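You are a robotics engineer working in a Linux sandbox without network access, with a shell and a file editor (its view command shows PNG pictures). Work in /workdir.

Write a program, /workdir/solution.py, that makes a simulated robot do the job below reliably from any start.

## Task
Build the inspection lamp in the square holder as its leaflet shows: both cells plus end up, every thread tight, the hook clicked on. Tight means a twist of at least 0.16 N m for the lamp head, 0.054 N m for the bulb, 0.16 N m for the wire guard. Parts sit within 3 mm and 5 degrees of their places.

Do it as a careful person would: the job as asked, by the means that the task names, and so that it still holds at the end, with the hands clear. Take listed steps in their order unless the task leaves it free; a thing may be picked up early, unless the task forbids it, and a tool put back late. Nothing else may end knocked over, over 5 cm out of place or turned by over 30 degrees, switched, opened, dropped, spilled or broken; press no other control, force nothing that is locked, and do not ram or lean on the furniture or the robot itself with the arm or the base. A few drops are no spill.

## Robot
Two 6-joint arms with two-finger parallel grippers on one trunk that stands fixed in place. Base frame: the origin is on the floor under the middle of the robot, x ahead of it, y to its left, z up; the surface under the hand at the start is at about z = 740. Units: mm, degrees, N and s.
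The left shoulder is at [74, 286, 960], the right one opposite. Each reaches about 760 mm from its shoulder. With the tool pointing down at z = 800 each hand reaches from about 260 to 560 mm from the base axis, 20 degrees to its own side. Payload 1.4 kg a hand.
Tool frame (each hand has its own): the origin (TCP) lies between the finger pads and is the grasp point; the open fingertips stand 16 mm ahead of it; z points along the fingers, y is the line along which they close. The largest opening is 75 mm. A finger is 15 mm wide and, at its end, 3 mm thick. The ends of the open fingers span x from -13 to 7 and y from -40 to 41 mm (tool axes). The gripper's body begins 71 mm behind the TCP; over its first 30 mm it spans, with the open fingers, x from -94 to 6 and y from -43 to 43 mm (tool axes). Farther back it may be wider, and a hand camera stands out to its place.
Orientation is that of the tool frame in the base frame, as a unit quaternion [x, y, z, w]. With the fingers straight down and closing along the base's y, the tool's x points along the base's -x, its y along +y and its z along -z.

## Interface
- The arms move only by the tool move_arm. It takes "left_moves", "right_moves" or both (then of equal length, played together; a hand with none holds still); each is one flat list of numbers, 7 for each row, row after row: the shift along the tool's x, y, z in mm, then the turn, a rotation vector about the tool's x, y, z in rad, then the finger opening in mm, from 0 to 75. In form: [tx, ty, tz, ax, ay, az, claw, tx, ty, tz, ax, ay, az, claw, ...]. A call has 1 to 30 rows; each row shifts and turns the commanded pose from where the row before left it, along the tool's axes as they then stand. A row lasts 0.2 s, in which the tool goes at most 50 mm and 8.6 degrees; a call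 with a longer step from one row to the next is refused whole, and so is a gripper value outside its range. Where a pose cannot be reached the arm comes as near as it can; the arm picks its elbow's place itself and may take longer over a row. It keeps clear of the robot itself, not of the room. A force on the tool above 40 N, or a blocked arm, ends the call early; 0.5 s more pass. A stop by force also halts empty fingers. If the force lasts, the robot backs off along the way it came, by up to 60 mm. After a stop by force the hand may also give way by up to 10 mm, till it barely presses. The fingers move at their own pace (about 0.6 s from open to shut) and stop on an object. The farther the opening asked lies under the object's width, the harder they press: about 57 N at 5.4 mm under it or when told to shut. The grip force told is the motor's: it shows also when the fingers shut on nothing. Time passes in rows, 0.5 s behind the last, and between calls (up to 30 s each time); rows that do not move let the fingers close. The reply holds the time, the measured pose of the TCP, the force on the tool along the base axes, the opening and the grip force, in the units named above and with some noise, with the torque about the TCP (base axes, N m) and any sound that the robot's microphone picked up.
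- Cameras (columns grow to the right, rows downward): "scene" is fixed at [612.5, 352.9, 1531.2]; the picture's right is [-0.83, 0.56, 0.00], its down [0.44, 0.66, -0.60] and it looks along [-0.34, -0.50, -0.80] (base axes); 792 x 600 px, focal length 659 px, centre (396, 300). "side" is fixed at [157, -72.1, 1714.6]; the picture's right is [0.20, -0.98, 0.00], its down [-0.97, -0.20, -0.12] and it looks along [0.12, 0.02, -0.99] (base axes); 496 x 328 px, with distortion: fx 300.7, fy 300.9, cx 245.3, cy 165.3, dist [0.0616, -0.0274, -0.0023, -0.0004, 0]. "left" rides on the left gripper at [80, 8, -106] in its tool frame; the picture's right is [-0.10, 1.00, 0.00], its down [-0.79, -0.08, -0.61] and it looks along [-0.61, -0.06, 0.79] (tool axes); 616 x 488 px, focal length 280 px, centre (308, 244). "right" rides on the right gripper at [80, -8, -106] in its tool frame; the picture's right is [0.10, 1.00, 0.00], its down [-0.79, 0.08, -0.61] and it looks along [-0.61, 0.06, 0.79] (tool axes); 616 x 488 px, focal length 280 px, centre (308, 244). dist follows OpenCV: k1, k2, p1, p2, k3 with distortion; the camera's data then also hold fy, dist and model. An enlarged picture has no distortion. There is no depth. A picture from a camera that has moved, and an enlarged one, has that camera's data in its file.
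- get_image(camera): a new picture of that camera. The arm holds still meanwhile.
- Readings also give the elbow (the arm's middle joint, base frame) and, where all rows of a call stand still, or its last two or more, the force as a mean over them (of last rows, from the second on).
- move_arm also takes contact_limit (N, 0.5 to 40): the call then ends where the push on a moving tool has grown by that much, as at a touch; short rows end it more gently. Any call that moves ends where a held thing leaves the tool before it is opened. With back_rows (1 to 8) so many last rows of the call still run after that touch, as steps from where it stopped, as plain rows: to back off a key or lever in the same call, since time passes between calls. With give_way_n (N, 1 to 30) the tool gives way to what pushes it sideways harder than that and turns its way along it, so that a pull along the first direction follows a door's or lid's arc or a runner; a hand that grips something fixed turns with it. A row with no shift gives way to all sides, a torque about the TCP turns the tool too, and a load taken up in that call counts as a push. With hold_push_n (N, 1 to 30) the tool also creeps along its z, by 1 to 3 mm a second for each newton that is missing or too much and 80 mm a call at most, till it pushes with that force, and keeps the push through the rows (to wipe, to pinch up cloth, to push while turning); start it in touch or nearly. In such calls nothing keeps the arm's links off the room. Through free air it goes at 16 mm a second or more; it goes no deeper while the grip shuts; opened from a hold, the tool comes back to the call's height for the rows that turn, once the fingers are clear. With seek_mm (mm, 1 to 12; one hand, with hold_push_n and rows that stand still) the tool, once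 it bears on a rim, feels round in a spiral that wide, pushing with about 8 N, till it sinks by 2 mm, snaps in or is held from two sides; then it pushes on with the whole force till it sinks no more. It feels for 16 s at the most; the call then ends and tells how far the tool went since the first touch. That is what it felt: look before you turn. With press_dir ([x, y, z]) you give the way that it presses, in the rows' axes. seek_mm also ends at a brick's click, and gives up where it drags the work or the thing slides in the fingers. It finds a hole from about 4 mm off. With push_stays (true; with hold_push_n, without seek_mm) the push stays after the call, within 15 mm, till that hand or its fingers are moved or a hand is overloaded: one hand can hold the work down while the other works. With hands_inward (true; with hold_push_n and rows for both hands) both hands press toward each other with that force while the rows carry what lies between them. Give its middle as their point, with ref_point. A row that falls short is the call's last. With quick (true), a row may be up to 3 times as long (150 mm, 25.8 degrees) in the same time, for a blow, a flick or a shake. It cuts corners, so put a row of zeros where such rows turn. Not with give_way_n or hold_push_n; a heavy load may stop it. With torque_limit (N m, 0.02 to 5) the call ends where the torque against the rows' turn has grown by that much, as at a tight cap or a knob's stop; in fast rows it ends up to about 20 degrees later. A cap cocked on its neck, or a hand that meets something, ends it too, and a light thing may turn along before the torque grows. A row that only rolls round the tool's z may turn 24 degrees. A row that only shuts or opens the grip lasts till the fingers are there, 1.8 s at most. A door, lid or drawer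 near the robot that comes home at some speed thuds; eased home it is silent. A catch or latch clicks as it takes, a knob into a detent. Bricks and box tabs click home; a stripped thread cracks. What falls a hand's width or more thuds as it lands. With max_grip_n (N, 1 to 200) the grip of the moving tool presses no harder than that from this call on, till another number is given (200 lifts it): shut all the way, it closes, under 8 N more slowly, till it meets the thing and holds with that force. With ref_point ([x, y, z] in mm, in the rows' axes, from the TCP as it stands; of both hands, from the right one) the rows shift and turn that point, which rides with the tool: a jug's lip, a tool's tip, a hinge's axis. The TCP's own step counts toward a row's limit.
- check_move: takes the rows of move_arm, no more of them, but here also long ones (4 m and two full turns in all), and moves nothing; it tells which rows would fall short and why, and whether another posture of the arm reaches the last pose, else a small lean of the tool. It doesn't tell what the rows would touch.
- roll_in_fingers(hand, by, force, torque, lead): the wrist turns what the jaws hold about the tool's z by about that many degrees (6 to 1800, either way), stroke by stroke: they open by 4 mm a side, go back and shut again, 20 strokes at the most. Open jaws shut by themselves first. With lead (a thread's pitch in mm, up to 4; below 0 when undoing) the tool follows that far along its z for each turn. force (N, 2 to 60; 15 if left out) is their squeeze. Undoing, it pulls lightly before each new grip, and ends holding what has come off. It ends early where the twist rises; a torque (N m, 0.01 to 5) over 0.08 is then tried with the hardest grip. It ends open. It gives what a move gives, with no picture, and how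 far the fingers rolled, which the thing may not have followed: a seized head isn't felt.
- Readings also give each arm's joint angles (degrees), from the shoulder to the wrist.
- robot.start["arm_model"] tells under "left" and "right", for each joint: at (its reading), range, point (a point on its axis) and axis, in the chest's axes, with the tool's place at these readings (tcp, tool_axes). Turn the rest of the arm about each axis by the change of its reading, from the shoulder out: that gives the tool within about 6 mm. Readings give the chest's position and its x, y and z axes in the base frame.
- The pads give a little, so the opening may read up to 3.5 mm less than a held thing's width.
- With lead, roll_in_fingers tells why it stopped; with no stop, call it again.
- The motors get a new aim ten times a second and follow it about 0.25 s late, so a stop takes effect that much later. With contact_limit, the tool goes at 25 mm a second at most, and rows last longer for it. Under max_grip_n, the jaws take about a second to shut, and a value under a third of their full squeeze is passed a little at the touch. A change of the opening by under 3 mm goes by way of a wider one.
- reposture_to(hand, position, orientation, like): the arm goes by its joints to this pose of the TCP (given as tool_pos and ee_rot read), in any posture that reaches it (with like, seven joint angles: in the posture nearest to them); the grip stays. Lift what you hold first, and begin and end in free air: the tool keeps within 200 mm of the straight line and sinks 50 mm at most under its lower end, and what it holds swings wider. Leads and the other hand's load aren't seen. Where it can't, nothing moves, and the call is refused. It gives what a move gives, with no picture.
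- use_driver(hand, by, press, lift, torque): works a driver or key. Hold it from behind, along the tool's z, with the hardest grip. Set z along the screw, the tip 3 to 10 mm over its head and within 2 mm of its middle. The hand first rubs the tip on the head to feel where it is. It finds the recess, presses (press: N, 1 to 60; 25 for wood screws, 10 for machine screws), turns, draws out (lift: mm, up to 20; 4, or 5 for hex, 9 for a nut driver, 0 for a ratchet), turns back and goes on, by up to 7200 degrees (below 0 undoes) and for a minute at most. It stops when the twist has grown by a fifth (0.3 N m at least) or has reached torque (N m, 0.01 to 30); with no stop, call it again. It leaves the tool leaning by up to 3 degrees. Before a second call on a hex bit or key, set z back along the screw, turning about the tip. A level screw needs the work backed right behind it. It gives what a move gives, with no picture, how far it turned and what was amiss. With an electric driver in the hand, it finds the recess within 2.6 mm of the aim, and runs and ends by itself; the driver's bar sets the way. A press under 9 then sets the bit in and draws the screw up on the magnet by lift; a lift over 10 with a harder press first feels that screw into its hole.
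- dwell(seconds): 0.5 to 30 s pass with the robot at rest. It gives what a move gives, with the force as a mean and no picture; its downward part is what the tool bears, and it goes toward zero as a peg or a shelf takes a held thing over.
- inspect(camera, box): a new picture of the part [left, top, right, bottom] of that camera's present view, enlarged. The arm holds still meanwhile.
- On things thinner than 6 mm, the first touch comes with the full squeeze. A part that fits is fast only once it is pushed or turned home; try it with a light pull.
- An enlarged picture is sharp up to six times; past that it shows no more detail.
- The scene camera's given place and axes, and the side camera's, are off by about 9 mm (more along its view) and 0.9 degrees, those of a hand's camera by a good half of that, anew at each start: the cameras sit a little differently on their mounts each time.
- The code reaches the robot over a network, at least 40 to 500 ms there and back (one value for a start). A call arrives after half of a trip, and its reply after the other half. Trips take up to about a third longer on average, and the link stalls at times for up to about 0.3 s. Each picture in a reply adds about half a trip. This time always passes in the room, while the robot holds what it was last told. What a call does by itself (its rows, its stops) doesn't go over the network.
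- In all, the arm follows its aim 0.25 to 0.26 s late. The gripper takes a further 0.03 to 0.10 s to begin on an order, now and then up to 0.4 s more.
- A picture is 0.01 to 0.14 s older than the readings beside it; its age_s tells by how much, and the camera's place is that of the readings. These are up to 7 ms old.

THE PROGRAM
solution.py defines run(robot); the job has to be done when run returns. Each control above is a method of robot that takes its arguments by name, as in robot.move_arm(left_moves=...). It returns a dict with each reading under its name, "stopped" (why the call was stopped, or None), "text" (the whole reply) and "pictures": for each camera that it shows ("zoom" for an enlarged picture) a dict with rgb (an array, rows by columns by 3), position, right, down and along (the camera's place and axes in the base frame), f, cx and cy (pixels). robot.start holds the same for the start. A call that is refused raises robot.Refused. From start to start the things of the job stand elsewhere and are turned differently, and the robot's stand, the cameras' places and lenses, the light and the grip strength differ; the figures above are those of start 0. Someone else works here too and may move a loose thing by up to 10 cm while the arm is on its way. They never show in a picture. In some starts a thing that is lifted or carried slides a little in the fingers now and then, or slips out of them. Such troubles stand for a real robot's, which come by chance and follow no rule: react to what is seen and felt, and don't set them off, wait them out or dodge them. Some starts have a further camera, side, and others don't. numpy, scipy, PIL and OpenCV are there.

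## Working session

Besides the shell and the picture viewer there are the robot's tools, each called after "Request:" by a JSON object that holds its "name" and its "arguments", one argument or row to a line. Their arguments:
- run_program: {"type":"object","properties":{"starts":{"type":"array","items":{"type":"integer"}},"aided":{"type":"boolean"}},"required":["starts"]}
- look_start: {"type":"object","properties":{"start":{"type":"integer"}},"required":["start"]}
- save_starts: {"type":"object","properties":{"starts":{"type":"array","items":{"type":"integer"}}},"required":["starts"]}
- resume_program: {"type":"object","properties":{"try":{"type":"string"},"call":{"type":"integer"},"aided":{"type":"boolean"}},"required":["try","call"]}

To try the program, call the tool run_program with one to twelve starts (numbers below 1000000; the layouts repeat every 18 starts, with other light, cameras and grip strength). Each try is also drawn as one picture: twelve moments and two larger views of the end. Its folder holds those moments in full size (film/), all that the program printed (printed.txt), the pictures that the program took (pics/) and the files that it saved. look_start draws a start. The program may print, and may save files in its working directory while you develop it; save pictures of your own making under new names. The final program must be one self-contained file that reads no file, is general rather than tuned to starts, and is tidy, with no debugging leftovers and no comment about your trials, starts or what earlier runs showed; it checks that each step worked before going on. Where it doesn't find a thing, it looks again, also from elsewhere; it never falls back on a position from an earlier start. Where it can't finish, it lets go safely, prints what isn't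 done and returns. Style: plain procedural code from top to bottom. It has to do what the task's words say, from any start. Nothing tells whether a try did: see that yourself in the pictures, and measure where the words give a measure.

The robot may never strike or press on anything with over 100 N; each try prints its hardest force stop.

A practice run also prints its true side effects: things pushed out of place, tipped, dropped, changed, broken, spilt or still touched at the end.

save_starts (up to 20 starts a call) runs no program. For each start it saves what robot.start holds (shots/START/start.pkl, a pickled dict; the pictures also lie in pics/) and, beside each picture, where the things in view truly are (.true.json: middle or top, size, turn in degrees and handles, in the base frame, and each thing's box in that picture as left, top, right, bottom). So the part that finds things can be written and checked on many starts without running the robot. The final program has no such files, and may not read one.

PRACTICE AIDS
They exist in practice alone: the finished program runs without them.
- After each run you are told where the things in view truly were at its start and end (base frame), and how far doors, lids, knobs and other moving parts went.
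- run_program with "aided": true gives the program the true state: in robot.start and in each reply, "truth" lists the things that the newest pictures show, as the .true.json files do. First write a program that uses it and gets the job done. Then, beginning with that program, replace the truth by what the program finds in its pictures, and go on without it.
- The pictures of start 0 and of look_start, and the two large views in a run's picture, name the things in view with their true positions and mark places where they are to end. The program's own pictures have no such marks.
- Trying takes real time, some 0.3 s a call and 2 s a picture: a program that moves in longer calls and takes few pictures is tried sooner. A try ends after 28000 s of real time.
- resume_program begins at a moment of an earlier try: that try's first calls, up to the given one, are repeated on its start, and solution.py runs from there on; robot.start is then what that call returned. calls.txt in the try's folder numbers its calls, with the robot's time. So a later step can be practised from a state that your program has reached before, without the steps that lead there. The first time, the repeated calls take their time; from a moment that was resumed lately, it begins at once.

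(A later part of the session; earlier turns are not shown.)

```bash
cd /workdir; cat src/g_plan.py src/h_move.py src/i_find.py
```

```text
# ---------------------------------------------------------------- planning

# How high over its foot the fingertips take a part, its width there, and the squeeze.
GRIP = dict(handle=(70, 36.8, 25), cell=(35, 26.1, 20), head=(4, 51.4, 25), reflector=(6, 32.3, 12),
            bulb=(30, 24.9, 12), globe=(28, 38.4, 14), guard=(2.5, 55, 25), hook=(3, 23.6, 40))
# The corners of a fingertip and the middle of the pads, in the tool's frame.
TIPS, PAD = np.array([(7, 0, 16), (-3.6, 0, 16)]), np.array([-1.0, 0.0, 7.0])
# The front and the top of the robot's shelf, and how far from it the robot itself keeps the gripper's body.
SHELF, SHELF_MARGIN = (152, 890), 21
SWINGS = np.arange(-100, 101, 10) * DEG


def opening_for(name):
    return min(75, GRIP[kind_of(name)][1] + 24)


def grip_pose(name, foot, heading, tilt):
    """The tool's pose for holding an upright part whose foot is at this place."""
    axes = leaning(heading, tilt)
    return frame(foot + UP * (GRIP[kind_of(name)][0] + ((PAD - TIPS) @ axes[2]).max()) - axes @ PAD, axes)


def backed(T, distance):
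    return T @ frame(-distance * UP)


def held_by(hand):
    return next((name for name in things() if BODY[name]['parent'] == hand), None)


def hand_balls(opening, load=None):
    """Balls that cover the hand and its load, in the tool's frame: x, y, z and radius."""
    finger = [(4, 1.5, 13, 3), (-6, 1.5, 13, 3), (1, 3, -6, 6), (-18, 3, -6, 6), (-3, 7, -30, 10), (-33, 7, -30, 10),
              (-7, 14, -58, 14), (-40, 14, -58, 14), (-75, 14, -62, 14)]
    balls = [(x, side * (y + opening / 2), z, r) for x, y, z, r in finger for side in (-1, 1)]
    balls += [(x, y, -78, 18) for x in (-10, -42, -74) for y in (-27, 0, 27)]
    balls += [(-44, 0, -120, 32), (-44, 0, -178, 62), (15, 0, -122, 14), (45, 0, -122, 14), (88, 0, -121, 27)]
    if load:
        radius, height = SIZE[kind_of(load)]
        ring = [(x, y, z) for x, y in arc(0, 0, radius - 3, radius - 3, 0, 315, 8) for z in (3, height / 2)]
        balls += [(*point, 4) for point in carry(BODY[load]['pose'], ring)]
    return np.array(balls)


def obstacles(skip=()):
    """The things that stand about, and last the robot's trunk, as x, y, radius and top."""
    rows = [(*place_of(name)[:2], SIZE[kind_of(name)][0], place_of(name)[2] + SIZE[kind_of(name)][1])
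            for name in things() if BODY[name]['parent'] not in HANDS and name not in skip]
    return np.array(rows + [(0, 0, 100, 2000)])


def gap(out, above):
    return np.where((out > 0) & (above > 0), np.hypot(out, above), np.maximum(out, above))


def clearance(poses, forearm, balls, cylinders, shelf):
    """The least distance of the hand and forearm from these cylinders, the shelf and the table."""
    centres = np.concatenate([poses[..., :3, :3] @ balls[:, :3].T + poses[..., :3, 3:], forearm], -1)
    (x, y, z), radii = np.moveaxis(centres, -2, 0), np.r_[balls[:, 3], 48, 42]
    out = np.hypot(x[..., None] - cylinders[:, 0], y[..., None] - cylinders[:, 1]) - cylinders[:, 2]
    gaps = np.minimum(gap(out, z[..., None] - cylinders[:, 3]).min(-1), gap(x - shelf, z - SHELF[1]))
    return (np.minimum(gaps, z - TABLE + 25 * (radii < 7)) - radii).min(-1)


def room(hand, poses, balls, cylinders):
    """For each pose, the least distance from everything and the joints' least reserve in degrees."""
    q, found = postures(hand, poses)
    joints, read = chain(hand, q)[1], q - BODY[hand]['pose'][:6]
    reserve = np.minimum(read - ARM[hand]['range'][:, 0], ARM[hand]['range'][:, 1] - read).min(-1) / DEG
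    forearm = np.stack([joints[..., 3, :], .3 * joints[..., 2, :] + .7 * joints[..., 3, :]], -1)
    body, as_read = balls[(balls[:, 0] < 0) & (balls[:, 2] < -50)], chain(hand, read)[0]
    free = np.minimum(clearance(poses, forearm, balls, cylinders, SHELF[0]),
                      clearance(as_read, forearm, body, cylinders[-1:], SHELF[0] + SHELF_MARGIN))
    return free, np.where(found, np.minimum(reserve, read[..., 2] / DEG - 15), -99)


def outward(hand, place):
    out = place - ARM[hand]['points'][0]
    return np.arctan2(out[1], out[0])


def ease(hand, poses, opening, skip=()):
    """A mark for each row of poses: under 0 where it cannot be done, 1 where there is room to spare."""
    free, reserve = room(hand, np.array(poses), hand_balls(opening), obstacles(skip))
    return np.minimum(np.minimum((free - 3) / 20, (reserve - 2) / 8), 1).min(-1)


def route(hand, goal, opening):
    """Poses along a short way to the goal that keeps clear of everything, or None."""
    start = aimed(hand)
    balls, cylinders = hand_balls(opening, held_by(hand)), obstacles()
    stops = [start, goal]
    for T in (start, goal):
        stops += [raised(T, up) for up in (30, 70, 120, 180)]
        stops += [raised(backed(T, back), up) for back, up in ((50, 0), (100, 0), (100, 60))]
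        stops += [frame((ahead, 0, up)) @ T for ahead, up in ((40, 40), (80, 90))]
    facing = heading_of(goal)
    for bearing in np.arange(-30, 80, 20) * DEG * np.sign(-ARM[hand]['points'][0, 1]):
        for out, height in ((290, 960), (380, 900), (380, 1020), (460, 930), (460, 1010)):
            place = ARM[hand]['points'][0] * (1, 1, 0) + spin(bearing) @ (out, 0, height)
            stops += [frame(place, spin(bearing - facing) @ goal[:3, :3]), frame(place, leaning(bearing, 20 * DEG))]
    free, reserve = room(hand, np.array(stops), balls, cylinders)
    least_free, least_reserve = min(8, free[:2].min() - 2), min(2, reserve[:2].min() - 1)
    cost = np.array([[np.linalg.norm((A - B)[:3] * (60, 60, 60, 1)) + 10 for A in stops] for B in stops])
    cost[:, (free < least_free) | (reserve < least_reserve)] = np.inf
    legs = {}
    while reserve[1] > 0:
        length, before = dijkstra(cost, indices=0, return_predecessors=True)
        if np.isinf(length[1]):
            break
        way = [1]
        while way[0]:
            way.insert(0, before[way[0]])
        untried = [leg for leg in zip(way, way[1:]) if leg not in legs]
        if not untried:
            return np.concatenate([legs[leg] for leg in zip(way, way[1:])])
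        for i, j in untried:
            legs[i, j] = between(stops[i], stops[j], 20)
            leg_free, leg_reserve = room(hand, legs[i, j], balls, cylinders)
            blocked = leg_free.min() < least_free or leg_reserve.min() < least_reserve
            cost[i, j] += np.inf if blocked else 4 * np.maximum(0, 35 - leg_free).sum()
    return None


def ease_of_holds(hand, name, holds, rise, skip=()):
    """The mark of each tool pose for taking or leaving a part."""
    ways = [[T, backed(T, 30), backed(T, 60), raised(T, rise)] for T in holds]
    return ease(hand, ways, opening_for(name), [name, *skip])


def swing_range(marks, middle):
    """The first and last of the headings that can be swung through from one of them."""
    blocked = np.flatnonzero(np.r_[True, (marks < .3) | (np.abs(SWINGS) > 61 * DEG), True]) - 1
    return min(blocked[blocked <= middle].max() + 1, middle), max(blocked[blocked >= middle].min() - 1, middle)


def plan_transfer(name, foot, rise, lamp=()):
    """The hand, tilt and headings that best take a part from where it is to a place on the lamp or the table."""
    source, options = pose_of(name), []
    turn, screwed = np.arctan2(source[1, 0], source[0, 0]), lamp and name in THREAD
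    for hand in HANDS:
        picks, puts = outward(hand, source[:3, 3]) + SWINGS, outward(hand, foot) + SWINGS
        for tilt in np.arange(35 if name == 'guard' else 10 if lamp else -30, 51, 5) * DEG:
            takes = [grip_pose(name, source[:3, 3], heading, tilt) for heading in picks]
            gives = [grip_pose(name, foot, heading, tilt) for heading in puts]
            take = ease_of_holds(hand, name, takes, *((12, lamp) if name in lamp else (35,)))
            give = ease_of_holds(hand, name, gives, rise, lamp)
            if name == 'hook':
                take = np.minimum(take, 2 * np.abs(np.cos(picks - turn)) - .6)
            mark = np.minimum.outer(take, give)
            if name in lamp:
                mark[~np.eye(len(SWINGS), dtype=bool)] = -1
            elif name == 'handle' and lamp:
                amiss = (turn + puts - picks[:, None] - heading_of(pose_of('holder')) + 45 * DEG) % (90 * DEG)
                mark[np.abs(amiss - 45 * DEG) > 5.01 * DEG] = -1
            merit = mark + .1 * (take[:, None] + give) - .1 * SWINGS[:, None] ** 2 - .2 * SWINGS ** 2
            i, j = np.unravel_index(np.where(mark > 0, merit, -9).argmax(), mark.shape)
            first, last = swing_range(ease_of_holds(hand, name, gives, 12, lamp), j) if screwed else (j, j)
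            if mark[i, j] > (.25 if lamp else 0) and last - first >= (4 if screwed else 0):
                bonus = .06 * (last - first) - abs(tilt / DEG - 25) / 200 + .12 * (hand == STATE['busy'])
                plan = dict(hand=hand, tilt=tilt, pick=picks[i], put=puts[j], swing=(puts[last], puts[first]))
                options.append((merit[i, j] + bonus - .3 * STATE['failed'].count((name, hand, tilt)), plan, takes[i]))
    options.sort(key=lambda option: -option[0])
    return next((plan for _, plan, hold in options
                 if route(plan['hand'], backed(hold, 60), opening_for(name)) is not None), None)


def free_spots():
    """Places on the mat round the holder, the roomiest first."""
    spots = place_of('holder') + [(x, y, 0) for x in range(-150, 91, 30) for y in range(-180, 181, 30)]
    cylinders = obstacles()
    space = (np.linalg.norm(spots[:, None, :2] - cylinders[:, :2], axis=2) - cylinders[:, 2]).min(1)
    merit = np.minimum(space, 80) - np.abs(spots[:, 0] - 420) / 8
    return [spots[i] for i in np.argsort(-merit) if space[i] > 40 and spots[i, 0] > 290][:15]

# ---------------------------------------------------------------- moving and looking

FRICTION = np.array([.17, .4, -.35, .37, .25, .2]) * DEG


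def play(hand, poses, opening=None, shake=0, **options):
    """Run the tool through these true poses. Shaking the joints keeps their friction from holding them back."""
    arm = ARM[hand]
    openings = np.broadcast_to(arm['told'] if opening is None else opening, len(poses))
    q = postures(hand, np.array(poses))[0] - BODY[hand]['pose'].reshape(2, 6).sum(0)
    aims = chain(hand, q + np.outer(shake * (-1) ** np.arange(len(q)), FRICTION))[0]
    for first in range(0, len(aims), 30):
        rows, before = [], arm['aim']
        for aim, arm['told'] in zip(aims[first:first + 30], openings[first:]):
            rows += [*step_of(inverse(arm['aim']) @ aim).round(6).tolist(), float(arm['told'])]
            arm['aim'] = aim
        try:
            reply = STATE['robot'].move_arm(**{hand + '_moves': rows}, **options)
        except STATE['robot'].Refused as refusal:
            arm['aim'] = before
            raise Trouble(f'a move was refused: {refusal}')
        note_readings(reply)
        if reply['stopped'] or 'out of reach' in reply['text']:
            arm['aim'] = arm['read']
            if 'torque grew' in (reply['stopped'] or ''):
                break
            raise Trouble(f"the {hand} arm stopped: {reply['stopped'] or 'out of reach'}")
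    return reply


def aimed(hand):
    """The true pose that the hand was last sent to."""
    return chain(hand, postures(hand, ARM[hand]['aim'])[0] + BODY[hand]['pose'].reshape(2, 6).sum(0))[0]


def glide(hand, goal, opening=None, stride=8, **options):
    return play(hand, between(aimed(hand), goal, stride), opening, **options)


def settle(hand, goal):
    """Go the last bit to a goal in free air, and learn how far the arm rests from its aim."""
    arm, way = ARM[hand], list(between(aimed(hand), goal, 5, 2 * DEG))
    way += [goal] * max(6, 12 - len(way))
    play(hand, way, shake=np.minimum(np.arange(len(way))[::-1] * .22, 2.4))
    arm['aim'] = arm['aim'] @ motion(.7 * step_of(inverse(arm['aim']) @ arm['read']))


def travel(hand, goal, opening=None):
    way = route(hand, goal, max(opening or 0, ARM[hand]['opening']))
    if way is None:
        raise Trouble(f'there is no clear way for the {hand} hand')
    play(hand, [*way, goal], opening)


def back_off(hand, up=0):
    """Draw the open hand back along its fingers, and then up, as far as the arm can follow."""
    back = backed(aimed(hand), 60)
    way = np.r_[between(aimed(hand), back, 8), between(back, raised(back, up), 15)]
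    free, reserve = room(hand, way, hand_balls(75), obstacles()[-1:])
    way = way[np.cumprod((free > min(0, free[0] - 1)) & (reserve > min(0, reserve[0] - 1))) > 0]
    if len(way):
        play(hand, way)


def park(hand):
    side = np.sign(ARM[hand]['points'][0, 1])
    travel(hand, frame((290, side * 450, 980), leaning(side * 30 * DEG, 10 * DEG)), 75)


def take_turn(hand):
    """Make way for a hand, or with None for the scene camera."""
    if STATE['busy'] not in (None, hand):
        park(STATE['busy'])
    STATE['busy'] = hand


def grip(hand, opening, force=200):
    return play(hand, [aimed(hand)], opening, max_grip_n=force)


def snap(camera, points=None, margin=0):
    """A picture of a camera's whole view, or enlarged to these points; None if they lie outside it."""
    robot, lens = STATE['robot'], STATE['lens'][camera]
    if points is None:
        return view_of(camera, robot.get_image(camera=camera)['pictures'][camera])
    seen = carry(inverse(pose_of('camera ' + camera)), points)
    uv = project(lens, seen)
    pad = margin * lens['f'] / max(seen[:, 2].mean(), 50)
    low, high = np.maximum(uv.min(0) - pad, 0), np.minimum(uv.max(0) + pad, lens['size'])
    if (high - low < 8).any():
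        return None
    half = lens['size'] / 2 * np.clip(((high - low) / lens['size']).max(), 1 / 6, 1)
    middle = np.clip((low + high) / 2, half, lens['size'] - half)
    box = np.r_[middle - half, middle + half].round().astype(int).tolist()
    return view_of(camera, robot.inspect(camera=camera, box=box)['pictures']['zoom'])


def bounds(name, low=0, high=999):
    """Points round a body, or round its stretch between two heights."""
    radius, height = SIZE[kind_of(name)]
    return carry(pose_of(name), [(x, y, z) for x, y in arc(0, 0, radius, radius, 0, 315, 8)
                                 for z in (max(low, 0), min(high, height))])


def look(camera, names, points=None):
    """Measure these bodies in one enlarged picture. Gives the share of each outline that fits."""
    points = np.vstack([bounds(name) for name in names]) if points is None else points
    doubt = max(np.sqrt(relation('camera ' + camera, name)[2][:2, :2].trace()) for name in names)
    view = snap(camera, points, 3 + 2 * doubt)
    return [measure(view, name, widely=camera in HANDS and i < 2) if view else 0 for i, name in enumerate(names)]



# ---------------------------------------------------------------- finding the things

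# Where a hand looks over the table from: x, y toward its own side, z, heading toward its own side, tilt.
NEAR, FAR = (300, 140, 970, 0, 8), (440, 110, 950, -10, 22)
ACROSS, ASIDE, HIGH = (310, 170, 990, -85, 12), (450, 270, 980, -70, 15), (320, 60, 1030, 20, 15)
VIEWPOINTS = [('scene', None), ('left', NEAR), ('left', FAR), ('right', NEAR), ('right', FAR), ('right', ACROSS),
              ('right', ASIDE), ('right', HIGH), ('left', ACROSS), ('left', ASIDE), ('left', HIGH)]


def go_to_viewpoint(camera, lookout):
    take_turn(camera if lookout else None)
    if not lookout:
        return True
    (x, y, z, heading, tilt), side = lookout, np.sign(ARM[camera]['points'][0, 1])
    for up in (0, 50):
        goal = frame((x, side * y, z + up), leaning(side * heading * DEG, tilt * DEG))
        if ease(camera, [goal], 75) > .3 and route(camera, goal, 75) is not None:
            travel(camera, goal, 75)
            return True
    return False


def seen_at(camera, name, parent, pose, doubt):
    """Whether a thing is about here. If it is, it is entered."""
    add_body(name, parent, pose, doubt)
    view = snap(camera, bounds(name), 20)
    if view is None or measure(view, name, .6) < .6:
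        del BODY[name]
    return name in BODY


def scan(camera, names):
    """Search the patches that a camera sees for these things, and look closer at each find."""
    corners = np.array([(x, y, z) for x in (-PATCH, PATCH) for y in (-PATCH, PATCH) for z in (0, 60)])
    scans = [(view, middle) for middle in PATCHES if (view := snap(camera, middle + corners))]
    for name in names:
        # From above a cell may pass for the bulb, so the bulb waits till both cells are known.
        if scans and name not in BODY and (name != 'bulb' or {'cell 1', 'cell 2'} <= BODY.keys()):
            search(scans, name)
            if name in BODY and look(camera, [name])[0] < .5:
                del BODY[name]
    missing = [name for name in names if name not in BODY and name != 'stand']
    if len(missing) == 1 and missing[0] in ORDER and lamp() == ['holder']:
        seen_at(camera, missing[0], 'table', raised(BODY['holder']['pose'], 4.7), doubts(6, .3, 1, 0))


def survey(names, at_least=0):
    """Look from one viewpoint after another till these things are found. The bulb's stand need not be."""
    for count, (camera, lookout) in enumerate(VIEWPOINTS * 2):
        if count >= at_least and set(names) - BODY.keys() <= {'stand'}:
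            break
        if go_to_viewpoint(camera, lookout):
            view = snap(camera)
            for name in sorted(things(), key=lambda name: list(LOOKS).index(kind_of(name))):
                measure(view, name, .5)
            if set(names) - BODY.keys():
                scan(camera, names)
    missing = set(names) - BODY.keys() - {'stand'}
    if missing:
        raise Trouble('not found: ' + ', '.join(sorted(missing)))
```

```bash
cd /workdir; cat src/j_steps.py; cat dev/mk.sh dev/dbg.py
```

```text
# ---------------------------------------------------------------- the steps

def joint(base, clear, narrows, low, inside, seat):
    """What a part goes onto and, over that one's foot, heights of the part's foot: where it clears all, where it
    meets narrow places, to where it is lowered, under which it has got in, and where it ends."""
    return dict(base=base, clear=clear, narrows=narrows, low=low, inside=inside, seat=seat)


FIT = {'handle': joint('holder', 28.7, (28.7, 23), 1, 8, 5),
       'cell 1': joint('handle', 108.6, (108.6,), 77, 86, 8),
       'cell 2': joint('handle', 108.6, (108.6,), 77, 86, 58),
       'head': joint('handle', 108.6, (108.6,), 102.5, 107, 100.2),
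       'reflector': joint('head', 35.6, (35.6,), 27, 32, 21.7),
       'bulb': joint('head', 37.7, (35.6,), 28, 33, 22.6),
       'globe': joint('head', 74, (37.7, 28.6), 19.5, 25.5, 22),
       'guard': joint('head', 92, (28.6,), 23, 27.9, 22),
       'hook': joint('guard', 86.8, (86.8,), 79, 83.5, 79.6)}
ORDER = list(FIT)
# For each thread, the squeeze and the twist in N m at which a stroke stops.
THREAD = dict(head=(20, .25), bulb=(14, .09), guard=(35, .25))


def lamp():
    """The holder and what is built on it."""
    return [name for name in things() if name == 'holder' or BODY[name]['parent'] not in ('table', *HANDS)]


def offset(name):
    """How far a part is from the axis of what it goes onto, and how high over that one's foot."""
    x, y, z = relation(FIT[name]['base'], name)[0][:3, 3]
    return np.hypot(x, y), z


def upright_on(name, base, height):
    """A part's pose in the middle of another, turned as it is now."""
    return frame(UP * height, spin(step_of(relation(base, name)[0])[5]))


def rocked(tilt):
    """The lamp has been touched and may stand otherwise in its holder."""
    if 'handle' in lamp():
        add_body('handle', 'holder', upright_on('handle', 'holder', FIT['handle']['seat']), doubts(.5, .2, tilt, 1.2))


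def look_at_joint(hand, name):
    base, mouth = FIT[name]['base'], FIT[name]['narrows'][0]
    below = [base] + (['handle'] if base == 'head' else [])
    return look(hand, [name] + below, np.r_[bounds(name), bounds(base, mouth - 36)])[:2]


def holding(hand, name):
    return ARM[hand]['told'] == 0 and abs(ARM[hand]['opening'] - GRIP[kind_of(name)][1]) < 6


def close_on(hand, name, squeeze):
    grip(hand, 0, squeeze)
    if not holding(hand, name):
        raise Trouble(f'the fingers missed the {name}')
    hand_over(name, hand, doubts(1.5, 1, 2, yaw_doubt(name, 3)))


def let_go(hand, name, base, height, doubt):
    """Open the fingers. If something keeps them from opening, they do not stay braced against it."""
    grip(hand, opening_for(name))
    if ARM[hand]['opening'] < opening_for(name) - 5:
        grip(hand, max(ARM[hand]['opening'] - 3, 0))
    add_body(name, base, upright_on(name, base, height), doubt)
    rocked(.15)


def take_hold(name, plan):
    """Steer the open hand onto a part by sight, and grip it."""
    hand, heading, tilt = plan['hand'], plan['pick'], plan['tilt']
    take_turn(hand)
    travel(hand, backed(grip_pose(name, place_of(name), heading, tilt), 60), opening_for(name))
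    for short in (9, 0, 0, 0):
        if look(hand, [name])[0] < .45:
            raise Trouble(f'the {name} is not where it was')
        goal = grip_pose(name, place_of(name) + UP * short, heading, tilt)
        if not short and np.linalg.norm(place_of(hand) - goal[:3, 3]) < 1.8:
            break
        settle(hand, goal)
    close_on(hand, name, GRIP[kind_of(name)][2])


def pick_up(name, plan):
    take_hold(name, plan)
    glide(plan['hand'], raised(aimed(plan['hand']), 35))
    if look(plan['hand'], [name])[0] < .4:
        raise Trouble(f'the {name} is not seen in the hand')


def over(name, base, height, heading):
    """The tool's pose that has its load upright on the axis of the base, at this height."""
    B, tool = pose_of(base) @ frame(UP * height), inverse(BODY[name]['pose'])
    yaw = heading - heading_of(B @ tool)
    if base == 'holder':
        yaw = np.round(yaw / (90 * DEG)) * 90 * DEG
    return B @ frame(axes=spin(yaw)) @ tool


def jiggle(hand, goal, radius):
    """Lower the load with a small circling and shaking, so that it finds its way in."""
    drop = aimed(hand)[2, 3] - goal[2, 3]
    way = between(raised(goal, drop), goal, max(.35, drop / 28))
    fade = np.minimum(1, np.arange(len(way))[::-1] / 4)
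    way[:, :2, 3] += radius * fade[:, None] * np.array([spin(k * 50 * DEG)[:2, 0] for k in range(len(way))])
    play(hand, way, shake=1.8 * fade)


def set_down(hand, name):
    """Stand the held part on a free spot of the mat."""
    for spot in free_spots():
        add_body('spot', 'table', frame((*spot[:2], 0)), np.zeros(6))
        headings = outward(hand, spot) + SWINGS
        marks = ease_of_holds(hand, name, [over(name, 'spot', 0, heading) for heading in headings], 35)
        heading = headings[(marks - .1 * SWINGS ** 2).argmax()]
        if marks.max() > .4 and route(hand, over(name, 'spot', 30, heading), ARM[hand]['opening']) is not None:
            break
    else:
        raise Trouble(f'there is no room to put the {name} down')
    travel(hand, over(name, 'spot', 30, heading))
    slid(name, 1.5, 2)
    look(hand, [name] + [other for other in things() if 0 < np.linalg.norm(place_of(other) - place_of(name)) < 130])
    settle(hand, over(name, 'spot', 10, heading))
    jiggle(hand, over(name, 'spot', -3, heading), 0)
    let_go(hand, name, 'spot', 0, doubts(2, .1, .1, yaw_doubt(name, 3)))
    hand_over(name, 'table', np.zeros(6))
    back_off(hand)
    if look(hand, [name])[0] < .45:
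        raise Trouble(f'the {name} does not stand where it was put')


def move_aside(name):
    """Take a part to a place where it is not in the way and is easier to get at."""
    plan = next(filter(None, (plan_transfer(name, spot, 35) for spot in free_spots()[:4])), None)
    if plan is None:
        raise Trouble(f'the {name} cannot be reached')
    pick_up(name, plan)
    set_down(plan['hand'], name)


def align(hand, name, height, heading, tolerance):
    """Steer the held part over its joint by sight."""
    for _ in range(5):
        settle(hand, over(name, FIT[name]['base'], height, heading))
        slid(name, .1, .1)
        if min(look_at_joint(hand, name)) < .4:
            raise Trouble(f'the {name} is not seen over its place')
        if offset(name)[0] < tolerance:
            return


def bring(name, plan):
    """Carry the held part to just over the lamp."""
    hand, heading, base, clear = plan['hand'], plan['put'], FIT[name]['base'], FIT[name]['clear']
    travel(hand, over(name, base, clear + 22, heading))
    slid(name, 1.5, 2)
    look_at_joint(hand, name)
    align(hand, name, clear + 10, heading, 2 if clear > FIT[name]['narrows'][0] + 5 else 9)


def work_in(name, plan):
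    """Get the held part past its narrow places: line it up, lower it lightly, look, and if it is caught begin anew."""
    hand, heading, spec = plan['hand'], plan['put'], FIT[name]
    for attempt in range(14):
        ahead = [level for level in spec['narrows'] if level < offset(name)[1] + 3]
        if ahead and offset(name)[1] > spec['inside']:
            glide(hand, raised(aimed(hand), max(0, ahead[0] + 6 - aimed_height(hand, name))), stride=3)
            rocked(.3)
            align(hand, name, ahead[0] + 4, heading, 1)
        for level in ahead:
            jiggle(hand, over(name, spec['base'], max(level - 5.5, spec['low']), heading), min(.3 + .2 * attempt, 1.2))
            if offset(name)[1] > level - 2:
                break
        else:
            if aimed_height(hand, name) > spec['low'] + 1:
                jiggle(hand, over(name, spec['base'], spec['low'], heading), .3)
        rocked(1.2)
        slid(name, .5, 2)
        if look_at_joint(hand, name)[0] >= .4 and offset(name)[1] < spec['inside']:
            return
    raise Trouble(f'the {name} does not go in')


def aimed_height(hand, name):
    return offset(name)[1] + aimed(hand)[2, 3] - place_of(hand)[2]


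def headings_between(first, last):
    return np.linspace(first, last, 2 + int(abs(last - first) / (8.3 * DEG)))[1:]


def screw(name, plan):
    """Turn the held part home, stroke by stroke, till two strokes in a row stop on the twist with the part down."""
    hand, tilt, (first, last), base, seat = plan['hand'], plan['tilt'], plan['swing'], FIT[name]['base'], FIT[name]['seat']
    (squeeze, twist), height, stops, slips = THREAD[name], offset(name)[1], 0, 0
    axis, start = frame(place_of(name)), aimed(hand)
    for _ in range(36):
        turns = headings_between(0, last - heading_of(start))
        stopped = play(hand, [axis @ frame(axes=spin(turn)) @ inverse(axis) @ start for turn in turns],
                       torque_limit=twist)['stopped']
        let_go(hand, name, base, max(seat, height - .5), doubts(.1, .7, .15, yaw_doubt(name, 12)))
        if look_at_joint(hand, name)[0] < .4:
            raise Trouble(f'the {name} is not seen on its thread')
        height, stops = offset(name)[1], stops + 1 if stopped else 0
        if stops >= 2 and height < seat + 1.5:
            return
        slips += height < seat + .5 and not stopped
        axis, start = frame(place_of(name)), grip_pose(name, place_of(name) - UP * 2.5, first, tilt)
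        play(hand, [grip_pose(name, place_of(name) + UP * 1.5, heading, tilt)
                    for heading in headings_between(heading_of(aimed(hand)), first)])
        close_on(hand, name, min(squeeze * 1.3 ** max(0, slips - 1), 2.2 * squeeze))
    raise Trouble(f'the {name} does not get tight')


def press_on(name, plan):
    """Push the held hook down by steps till it clicks, and keep the soft arm from straying meanwhile."""
    hand = plan['hand']
    rocked(.3)
    goal = over(name, FIT[name]['base'], FIT[name]['seat'], plan['put'])
    for _ in range(9):
        if STATE['clicked']:
            break
        stray = place_of(hand) - goal[:3, 3]
        glide(hand, frame((*-.9 * stray[:2], -3)) @ aimed(hand), stride=1.5)
    glide(hand, goal, stride=3)
    if not STATE['clicked']:
        raise Trouble('the hook did not click')


def check_seat(hand, name):
    """See that the part which was let go sits in its place. The first cell is out of sight there."""
    base, seat = FIT[name]['base'], FIT[name]['seat']
    if kind_of(name) == 'cell':
        if seen_at(hand, name, base, frame(UP * 78), doubts(.5, 6, 1, 0)) and offset(name)[1] > 65:
            raise Trouble(f'the {name} sticks out of the handle')
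        add_body(name, base, frame(UP * seat), doubts(.3, 1, .3, 0))
        if name == 'cell 1':
            return
    share = look_at_joint(hand, name)[0]
    if share < .4 or offset(name)[1] > seat + 2.5 or relation(base, name)[0][2, 2] < np.cos(5 * DEG):
        raise Trouble(f'the {name} does not sit in its place')


def plan_for(name):
    spec = FIT[name]
    end = offset(name)[1] if name in lamp() else spec['low'] if kind_of(name) == 'cell' else spec['seat']
    rise = 12 if name in lamp() else spec['clear'] + 22 - end
    return plan_transfer(name, carry(pose_of(spec['base']), UP * end), rise, lamp())


def add_part(name):
    """Put a part on the lamp and make it fast, from the table or from where it already is on the lamp."""
    for other in things():
        if other in FIT and other not in lamp() and np.linalg.norm(place_of(other) - place_of('holder')) < 30:
            move_aside(other)
    plan = plan_for(name)
    if plan is None and name not in lamp():
        move_aside(name)
        plan = plan_for(name)
    if plan is None:
        raise Trouble(f'the {name} cannot be brought to its place')
    STATE['failed'].append((name, plan['hand'], plan['tilt']))
    if name in lamp():
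        take_hold(name, plan)
    else:
        pick_up(name, plan)
        STATE['clicked'] = False
        bring(name, plan)
    work_in(name, plan)
    if name in THREAD:
        screw(name, plan)
    else:
        if name == 'hook':
            press_on(name, plan)
        let_go(plan['hand'], name, FIT[name]['base'], FIT[name]['seat'], doubts(.5, 1.5, 2.5, yaw_doubt(name, 3)))
    back_off(plan['hand'])
    check_seat(plan['hand'], name)


def empty_hand(hand):
    """After a trouble: leave what the hand holds safely, on the lamp if it is in and else on the mat, and draw back."""
    name = held_by(hand)
    if name:
        grip(hand, ARM[hand]['told'], GRIP[kind_of(name)][2])
        aside, height = offset(name) if FIT[name]['base'] in lamp() else (99, 0)
        if aside < 15 and (height < FIT[name]['inside'] or not holding(hand, name)):
            let_go(hand, name, FIT[name]['base'], height, doubts(1, 3, 3, yaw_doubt(name, 12)))
        elif holding(hand, name):
            if aside < 15:
                glide(hand, raised(aimed(hand), max(0, FIT[name]['clear'] + 22 - height)), stride=4)
                rocked(.3)
            return set_down(hand, name)
        else:
            del BODY[name]
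    grip(hand, max(ARM[hand]['told'], opening_for(name) if name else 50))
    back_off(hand, 70)


def find_again(name):
    """After a trouble: see whether a part is on the lamp, and else search the table for all that is astray."""
    hand, spec = STATE['busy'], FIT[name]
    if name in lamp():
        pose = BODY[name]['pose']
        for height in (pose[2, 3], spec['seat'], *spec['narrows']):
            if seen_at(hand or 'scene', name, spec['base'], frame(UP * height, pose[:3, :3]),
                       doubts(1.5, 2.5, 4, yaw_doubt(name, 20))):
                return
    else:
        BODY.pop(name, None)
    survey([part for part in ORDER if part not in BODY])


def build():
    for name in ORDER:
        for attempt in range(6):
            try:
                if attempt:
                    if STATE['busy']:
                        empty_hand(STATE['busy'])
                    find_again(name)
                add_part(name)
                break
            except Trouble as trouble:
                print(f'{name}: {trouble}')
        else:
            raise Trouble('not done: ' + ', '.join(ORDER[ORDER.index(name):]))


def run(robot):
    begin(robot)
    try:
        for hand in HANDS:
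            view = snap(hand, carry(pose_of(hand), [(7, -55, -30), (7, 55, -30), (7, 0, 16), (-30, 0, -20)]), 12)
            measure(view, 'fingers ' + hand)
            park(hand)
        survey(['holder', 'handle', 'head', 'stand', 'guard', 'cell 1', 'cell 2', 'hook', 'globe', 'bulb', 'reflector'], 5)
        build()
        print('The lamp is built.')
    except Trouble as trouble:
        print(f'The lamp is not finished; {trouble}.')
    try:
        if STATE['busy'] and held_by(STATE['busy']):
            empty_hand(STATE['busy'])
        take_turn(None)
    except Trouble as trouble:
        print(f'The hand is not parked: {trouble}.')
#!/bin/sh
cd /workdir; cat src/*.py > dev/core.py; cat dev/core.py dev/dbg.py > dev/lib.py
if [ -n "$1" ]; then cd dev; cat lib.py "$@" > ../solution.py; fi
np.set_printoptions(precision=2,suppress=True,linewidth=200)
def overlay(view,name=None,im=None,col=(255,0,255),shape=None,T=None,others=None):
    im=view['rgb'].copy() if im is None else im
    if T is None: T=relation(view['camera'],name)[0]
    if shape is None: shape=shape_of(name);others=in_the_way(view['camera'],name)
    dots=outline(shape,T,4*np.linalg.norm(T[:3,3])/view['f'],others or ())
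    uv,_,ok=in_picture(view,T,dots)
    for u,v in np.round(uv[ok]).astype(int): im[v,u]=col
    return im
KEY={'lamp handle':'handle','dry cell':'cell','lamp head':'head','reflector':'reflector','bulb':'bulb','lamp globe':'globe','wire guard':'guard','swivel hook':'hook'}
import pickle,os,sys,time
DEV=dict(calls=0,pic=0,verbose=1)
class Spy:
    def __init__(s,r): s.r=r;s.start=r.start;s.Refused=r.Refused
    def __getattr__(s,n):
        def f(**k):
            r=getattr(s.r,n)(**k);DEV['calls']+=1;DEV['last']=r
            if r.get('truth'): DEV['truth']=r['truth']
            if 'time_s' in r: DEV['t']=r['time_s']
            snd=[l for l in r['text'].split('\n') if not l.startswith(('left_','right_','chest','time_s','left joints','right joints','truth'))]
            if n not in('inspect','get_image') and snd and any(snd): say('  text:',' | '.join(snd)[:300])
            return r
        return f
def say(*a): print(f"[{DEV['calls']}]",*a)
_measure=measure
def measure(view,name,*a,**k):
    before=relation(view['camera'],name)[0];pre=pickle.dumps(BODY);r=_measure(view,name,*a,**k)
    if 'n' not in view: DEV['pic']+=1;view['n']=DEV['calls'];view['dbg']=view['rgb'].copy();view['log']=[]
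    after=relation(view['camera'],name)[0]
    d=step_of(inverse(before)@after)*[1,1,1,57.3,57.3,57.3]
    if DEV['verbose']: say('   see',view['camera'][7:],name,'%.2f'%r,'moved',d.round(1))
    overlay(view,name,view['dbg'],(255,0,255) if r>=.35 else (255,255,0))
    view['log'].append((name,r,pre))
    if DEV.get('save',1):
        cv2.imwrite('v%04d.jpg'%view['n'],view['dbg'][:,:,::-1],[1,92])
    return r
_snap=snap
def snap(camera,*a,**k):
    view=_snap(camera,*a,**k)
    if view is not None and DEV.get('save',1):
        pickle.dump(dict(png=cv2.imencode('.png',view['rgb'])[1],f=view['f'],centre=view['centre'],camera=camera,BODY=BODY,ARM=ARM,cov=STATE['cov'].astype(np.float64),truth=DEV.get('truth')),open('s%04d.pkl'%DEV['calls'],'wb'))
    return view
def keep(tag):
    say('CHECKPOINT',tag)
    pickle.dump((BODY,ARM,{k:v for k,v in STATE.items() if k!='robot'},DEV['calls']),open('ck_%s.pkl'%tag,'wb'))
def restore(robot,run,tag):
    b,a,s,c=pickle.load(open(f'/workdir/runs/{run}/ck_{tag}.pkl','rb'));BODY.update(b);ARM.update(a);STATE.update(s,robot=Spy(robot));DEV['calls']=c
def load_view(fn):
    d=pickle.load(open(fn,'rb'));BODY.clear();BODY.update(d['BODY']);ARM.update(d['ARM']);STATE['cov']=d['cov'];DEV['truth']=d['truth']
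    return view_of(d['camera'],dict(rgb=cv2.imdecode(d['png'],1),f=d['f'],cx=d['centre'][0]+.5,cy=d['centre'][1]+.5))
def true_of(*names):
    return [(KEY[t['name']],t['centre'],t['foot_top_z'],t.get('tilt'),t['yaw']) for t in DEV['truth'] if KEY.get(t['name']) in names]
def from_truth(robot):
    n=0
    for t in robot.start['truth']:
        k=KEY.get(t['name'])
        if k:
            if k=='cell': n+=1
            add_body(k if k!='cell' else f'cell {n}','table',frame([*t['centre'][:2],t['foot_top_z'][0]-740],spin(t['yaw']*DEG)),doubts(1,.1,.1,2 if k in('handle','guard','hook') else 0))
        if t['name']=='red scrap tray':
            add_body('holder','table',frame([t['centre'][0]+100,t['centre'][1]-358,0]),doubts(3,.1,.1,1))
            add_body('stand','table',frame([t['centre'][0]-5,t['centre'][1]-448,0]),doubts(5,.1,.1,1))
_print=print
def print(*a,**k):
    with open('log.txt','a') as f: _print(*a,**k,file=f)
    if DEV.get('echo',1): _print(*a,**k)
DEV['echo']=0
```

```bash
cd /workdir/dev; cat pp.py; echo ------; cat t14.py; echo ------; cat t19.py; echo -----; cat t22.py; ls ../runs | head -80; ls ../start0 ../start0/pics
```

```text
DEV['echo']=0
def on_table(): return [n for n,b in BODY.items() if b['parent']=='table']
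def rel(base,name):
    T,_,C=relation(base,name);R=T[:3,:3]
    return 'at %s tilt %s sd %s'%(T[:3,3].round(2),(R[:2,2]/DEG).round(1),np.sqrt((R@C[:3,:3]@R.T).diagonal()).round(2))
def tr(*n): return ' '.join('%s%s z%s t%s y%s'%(a,b[:2],c[0],d,e) for a,b,c,d,e in true_of(*n))
_laj=look_at_joint
def look_at_joint(camera,name):
    r=_laj(camera,name);say('joint',camera,name,np.round(r,2),rel(FIT[name][0],name),'|',tr(kind_of(name)) if name[:4]!='cell' else '');return r
_jig=jiggle
def jiggle(hand,name,height,heading,radius):
    _jig(hand,name,height,heading,radius);say('jiggle to',height,rel(FIT[name][0],name)[:48],ARM[hand]['force'])
_grip=grip
def grip(hand,opening,force=200):
    r=_grip(hand,opening,force)
    if not opening and DEV.get('sg',1): say('gripped',ARM[hand]['opening'],r[hand+'_gripper_force'])
    return r
def setup(robot):
    begin(Spy(robot));from_truth(robot);DEV['verbose']=0
    for h in HANDS:
        v=snap(h,carry(pose_of(h),[(7,-55,-30),(7,55,-30),(7,0,16),(-30,0,-20)]),12);print(h,measure(v,'fingers '+h))
    for h in HANDS: park(h)
    v=snap('scene');print([(n,round(float(measure(v,n,.45)),2)) for n in on_table()])
    for h in HANDS:
        s=1 if h=='left' else -1
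        hx,hy,_=place_of('holder')
        for dx,dy,z,dh,t in((-60,s*130,960,-10,25),(-20,s*40,930,25,35)):
            p=np.array([min(hx+dx,430),hy+dy,z]);travel(h,frame(p,leaning(outward(h,p)+s*dh*DEG,t*DEG)))
            v=snap(h)
            for n in sorted(on_table(),key=lambda n:n not in('holder','handle','head')): measure(v,n,.45)
        park(h)
    keep('survey');DEV['verbose']=1
------
from lib import *
import sys
class R: pass
def load(s):
    r=R();r.start=pickle.load(open(f'/workdir/shots/{s}/start.pkl','rb'));import json,glob
    seen={}
    for f in glob.glob(f'/workdir/shots/{s}/pics/*.true.json'):
        d=json.load(open(f));d=d if isinstance(d,list) else d.get('things',d)
        for t in d: seen[(t['name'],tuple(t['centre']) if 'centre' in t else 0)]=t
    r.start['truth']=list(seen.values());begin(r);from_truth(r)
if __name__=='__main__':
  for s in range(18):
    load(s);out=[]
    for name in ORDER:
        if name not in BODY: out.append(name+' missing');continue
        p=place_of(name)
        if p[0]<270:
            best=[]
            for hand in HANDS:
                for tilt in range(-10,51,5):
                    hs=outward(hand,p)+np.arange(-130,131,5)*DEG
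                    ways=[[T,backed(T,30),backed(T,60),raised(T,25)] for T in [grip_pose(name,p,h,tilt*DEG) for h in hs]]
                    f,r=room(hand,np.array(ways),hand_balls(opening_for(name)),obstacles([name]));f=f.min(1);r=r.min(1)
                    m=np.where(r>3,f,-99);i=m.argmax();best.append((round(m[i]),hand,tilt,round(hs[i]/DEG),round((hs[i]-outward(hand,p))/DEG),round(r[i])))
            _p=[sorted([b for b in best if b[1]==h])[-1] for h in HANDS]
            sys.stdout.write(f'{s} {name} {p[:2]} {_p}\n')
        BODY[name]['pose']=frame(place_of('holder')-UP*740)
    if out: sys.stdout.write(f'{s} {out}\n')
------
from lib import *
DEV['save']=0;DEV['verbose']=0
W=sys.stdout.write
class R: pass
def replay(s):
    st,rec=pickle.load(open(f'/workdir/runs/018_start{s}/rec.pkl','rb'));r=R();r.start=st;begin(r);truth={}
    for e in [('pic',0,0,0,0,0,st['truth'])]+rec:
        if e[0]=='pic':
            for t in e[6] or []:
                if t['name'] in KEY: truth[(KEY[t['name']],*t['centre'][:2])]=t['yaw']
                if t['name']=='red scrap tray': truth[('holder',t['centre'][0]+100,t['centre'][1]-358)]=0;truth[('stand',t['centre'][0]-5,t['centre'][1]-448)]=0
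    DEV['T']=truth
    for e in rec:
        if e[0]=='read': note_readings(e[1])
        else:
            _,cam,tag,png,f,c,_=e
            v=view_of(cam,dict(rgb=cv2.imdecode(png,1),f=f,cx=c[0]+.5,cy=c[1]+.5))
            if tag=='fingers': measure(v,'fingers '+cam)
            else: yield cam,tag,v
def is_true(kind,p,tol=40): return any(k[0]==kind and np.hypot(k[1]-p[0],k[2]-p[1])<tol for k in DEV['T'])
if __name__=='__main__':
  out=[]
  for s in map(int,sys.argv[1:]):
    t0=time.time()
    for cam,tag,v in replay(s):
        if cam!='scene': break
        if tag=='whole': continue
        eye=inverse(pose_of(v['camera']))
        for kind in SHAPE:
          for dx in(-65,65):
            for dy in(-65,65):
              sc,T=max((best_in_tile(v,eye,kind,A,np.array([tag[0]+dx,tag[1]+dy,740.]),70) for A in attitudes(kind)),key=lambda x:x[0])
              if sc<.06: continue
              U=eye@T;sight=inverse(U)[:3,3];C=np.diag(doubts(1.5,.3,.7,12 if kind in PERIOD else 0)**2);C[:3,:3]+=np.outer(sight,sight)*.015**2
              f=fit(v,SHAPE[kind],U,C)
              if f is None: continue
              P=inverse(eye)@f['pose'];k=np.array([0,.25,.5,.75,1])*SIZE[kind][1]
              col=sample(v['rgb'].astype(np.float32),project(v,carry(f['pose'],np.outer(k,UP)))[None])[0]
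              mat=np.median(sample(v['rgb'].astype(np.float32),project(v,carry(f['pose'],[(x,y,0) for x,y in arc(0,0,70,70,0,350,36)]))[None])[0],0)
              out.append((s,kind,sc,f['share'],f['odd'],is_true(kind,T[:3,3]),T[:2,3],col,mat))
    W(f'{s} {time.time()-t0:.0f}s\n')
  pickle.dump(out,open('det_%s.pkl'%sys.argv[1],'wb'))
-----
from t19 import *
THINGS=['holder','handle','head','stand','guard','cell 1','cell 2','hook','globe','bulb','reflector']
DEV['thr']=.55
def true_d(n): return min([np.hypot(k[1]-place_of(n)[0],k[2]-place_of(n)[1]) for k in DEV['T'] if k[0]==kind_of(n)]+[999])
allc=[]
def groups(s):
    st,rec=pickle.load(open(f'/workdir/runs/018_start{s}/rec.pkl','rb'));tags=[e[2] for e in rec if e[0]=='pic' and e[2]!='fingers']+['whole'];del st,rec
    for i,(cam,tag,v) in enumerate(replay(s)):
        if tag=='whole': w=v;sc=[]
        else: sc.append((v,np.array([*tag,740.])))
        if tags[i+1]=='whole': yield cam,w,sc
for s in map(int,sys.argv[2:]):
    t0=time.time();line=[];vp=0
    for cam,v,scans in groups(s):
        tag='whole'
        if tag=='whole':
            vp+=1
            if sys.argv[1]=='each':
                for n in THINGS: BODY.pop(n,None)
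            sh=[measure(v,n,.5) for n in THINGS if n in BODY]
            line.append('|'+cam[0]+('(%d/%d)'%(sum(x>=.5 for x in sh),len(sh)) if sh else ''))
        for n in THINGS:
            if n not in BODY:
                DEV['cand']=[];search(scans,n)
                for c in DEV['cand']: allc.append((s,vp,kind_of(n),c[1],c[2],is_true(kind_of(n),c[3]),c[3],tag,any(k[0]==kind_of(n) for k in DEV['T'])))
                if n in BODY: line.append(n[:3]+('' if true_d(n)<40 else '!!%d'%(DEV['cand'][-1][2]*100)))
    W(f"{s} {time.time()-t0:.0f}s {' '.join(line)} MISSING {[n for n in THINGS if n not in BODY]} err {[round(true_d(n)) for n in THINGS if n in BODY]}\n")
pickle.dump(allc,open('cand_%s.pkl'%sys.argv[2],'wb'))
002_start1
003_start1
004_start1
004_start10
004_start16
005_start16
005_start8
006_start17
006_start5
006_start8
007_start15
008_start15
008_start3
009_start15
010_start15
011_start15
012_start10
013_start10
014_start10
015_start10
016_start10
016_start11
016_start13
016_start16
016_start4
016_start7
017_start1
017_start10
017_start13
017_start2
017_start3
017_start4
017_start5
017_start7
018_start18
018_start20
018_start21
018_start22
018_start24
018_start25
018_start26
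018_start27
018_start29
018_start30
018_start32
018_start33
019_start2
020_start1
021_start1
../start0:
pics

../start0/pics:
000_left.json
000_left.png
000_right.json
000_right.png
000_scene.json
000_scene.png
000_side.json
000_side.png
```

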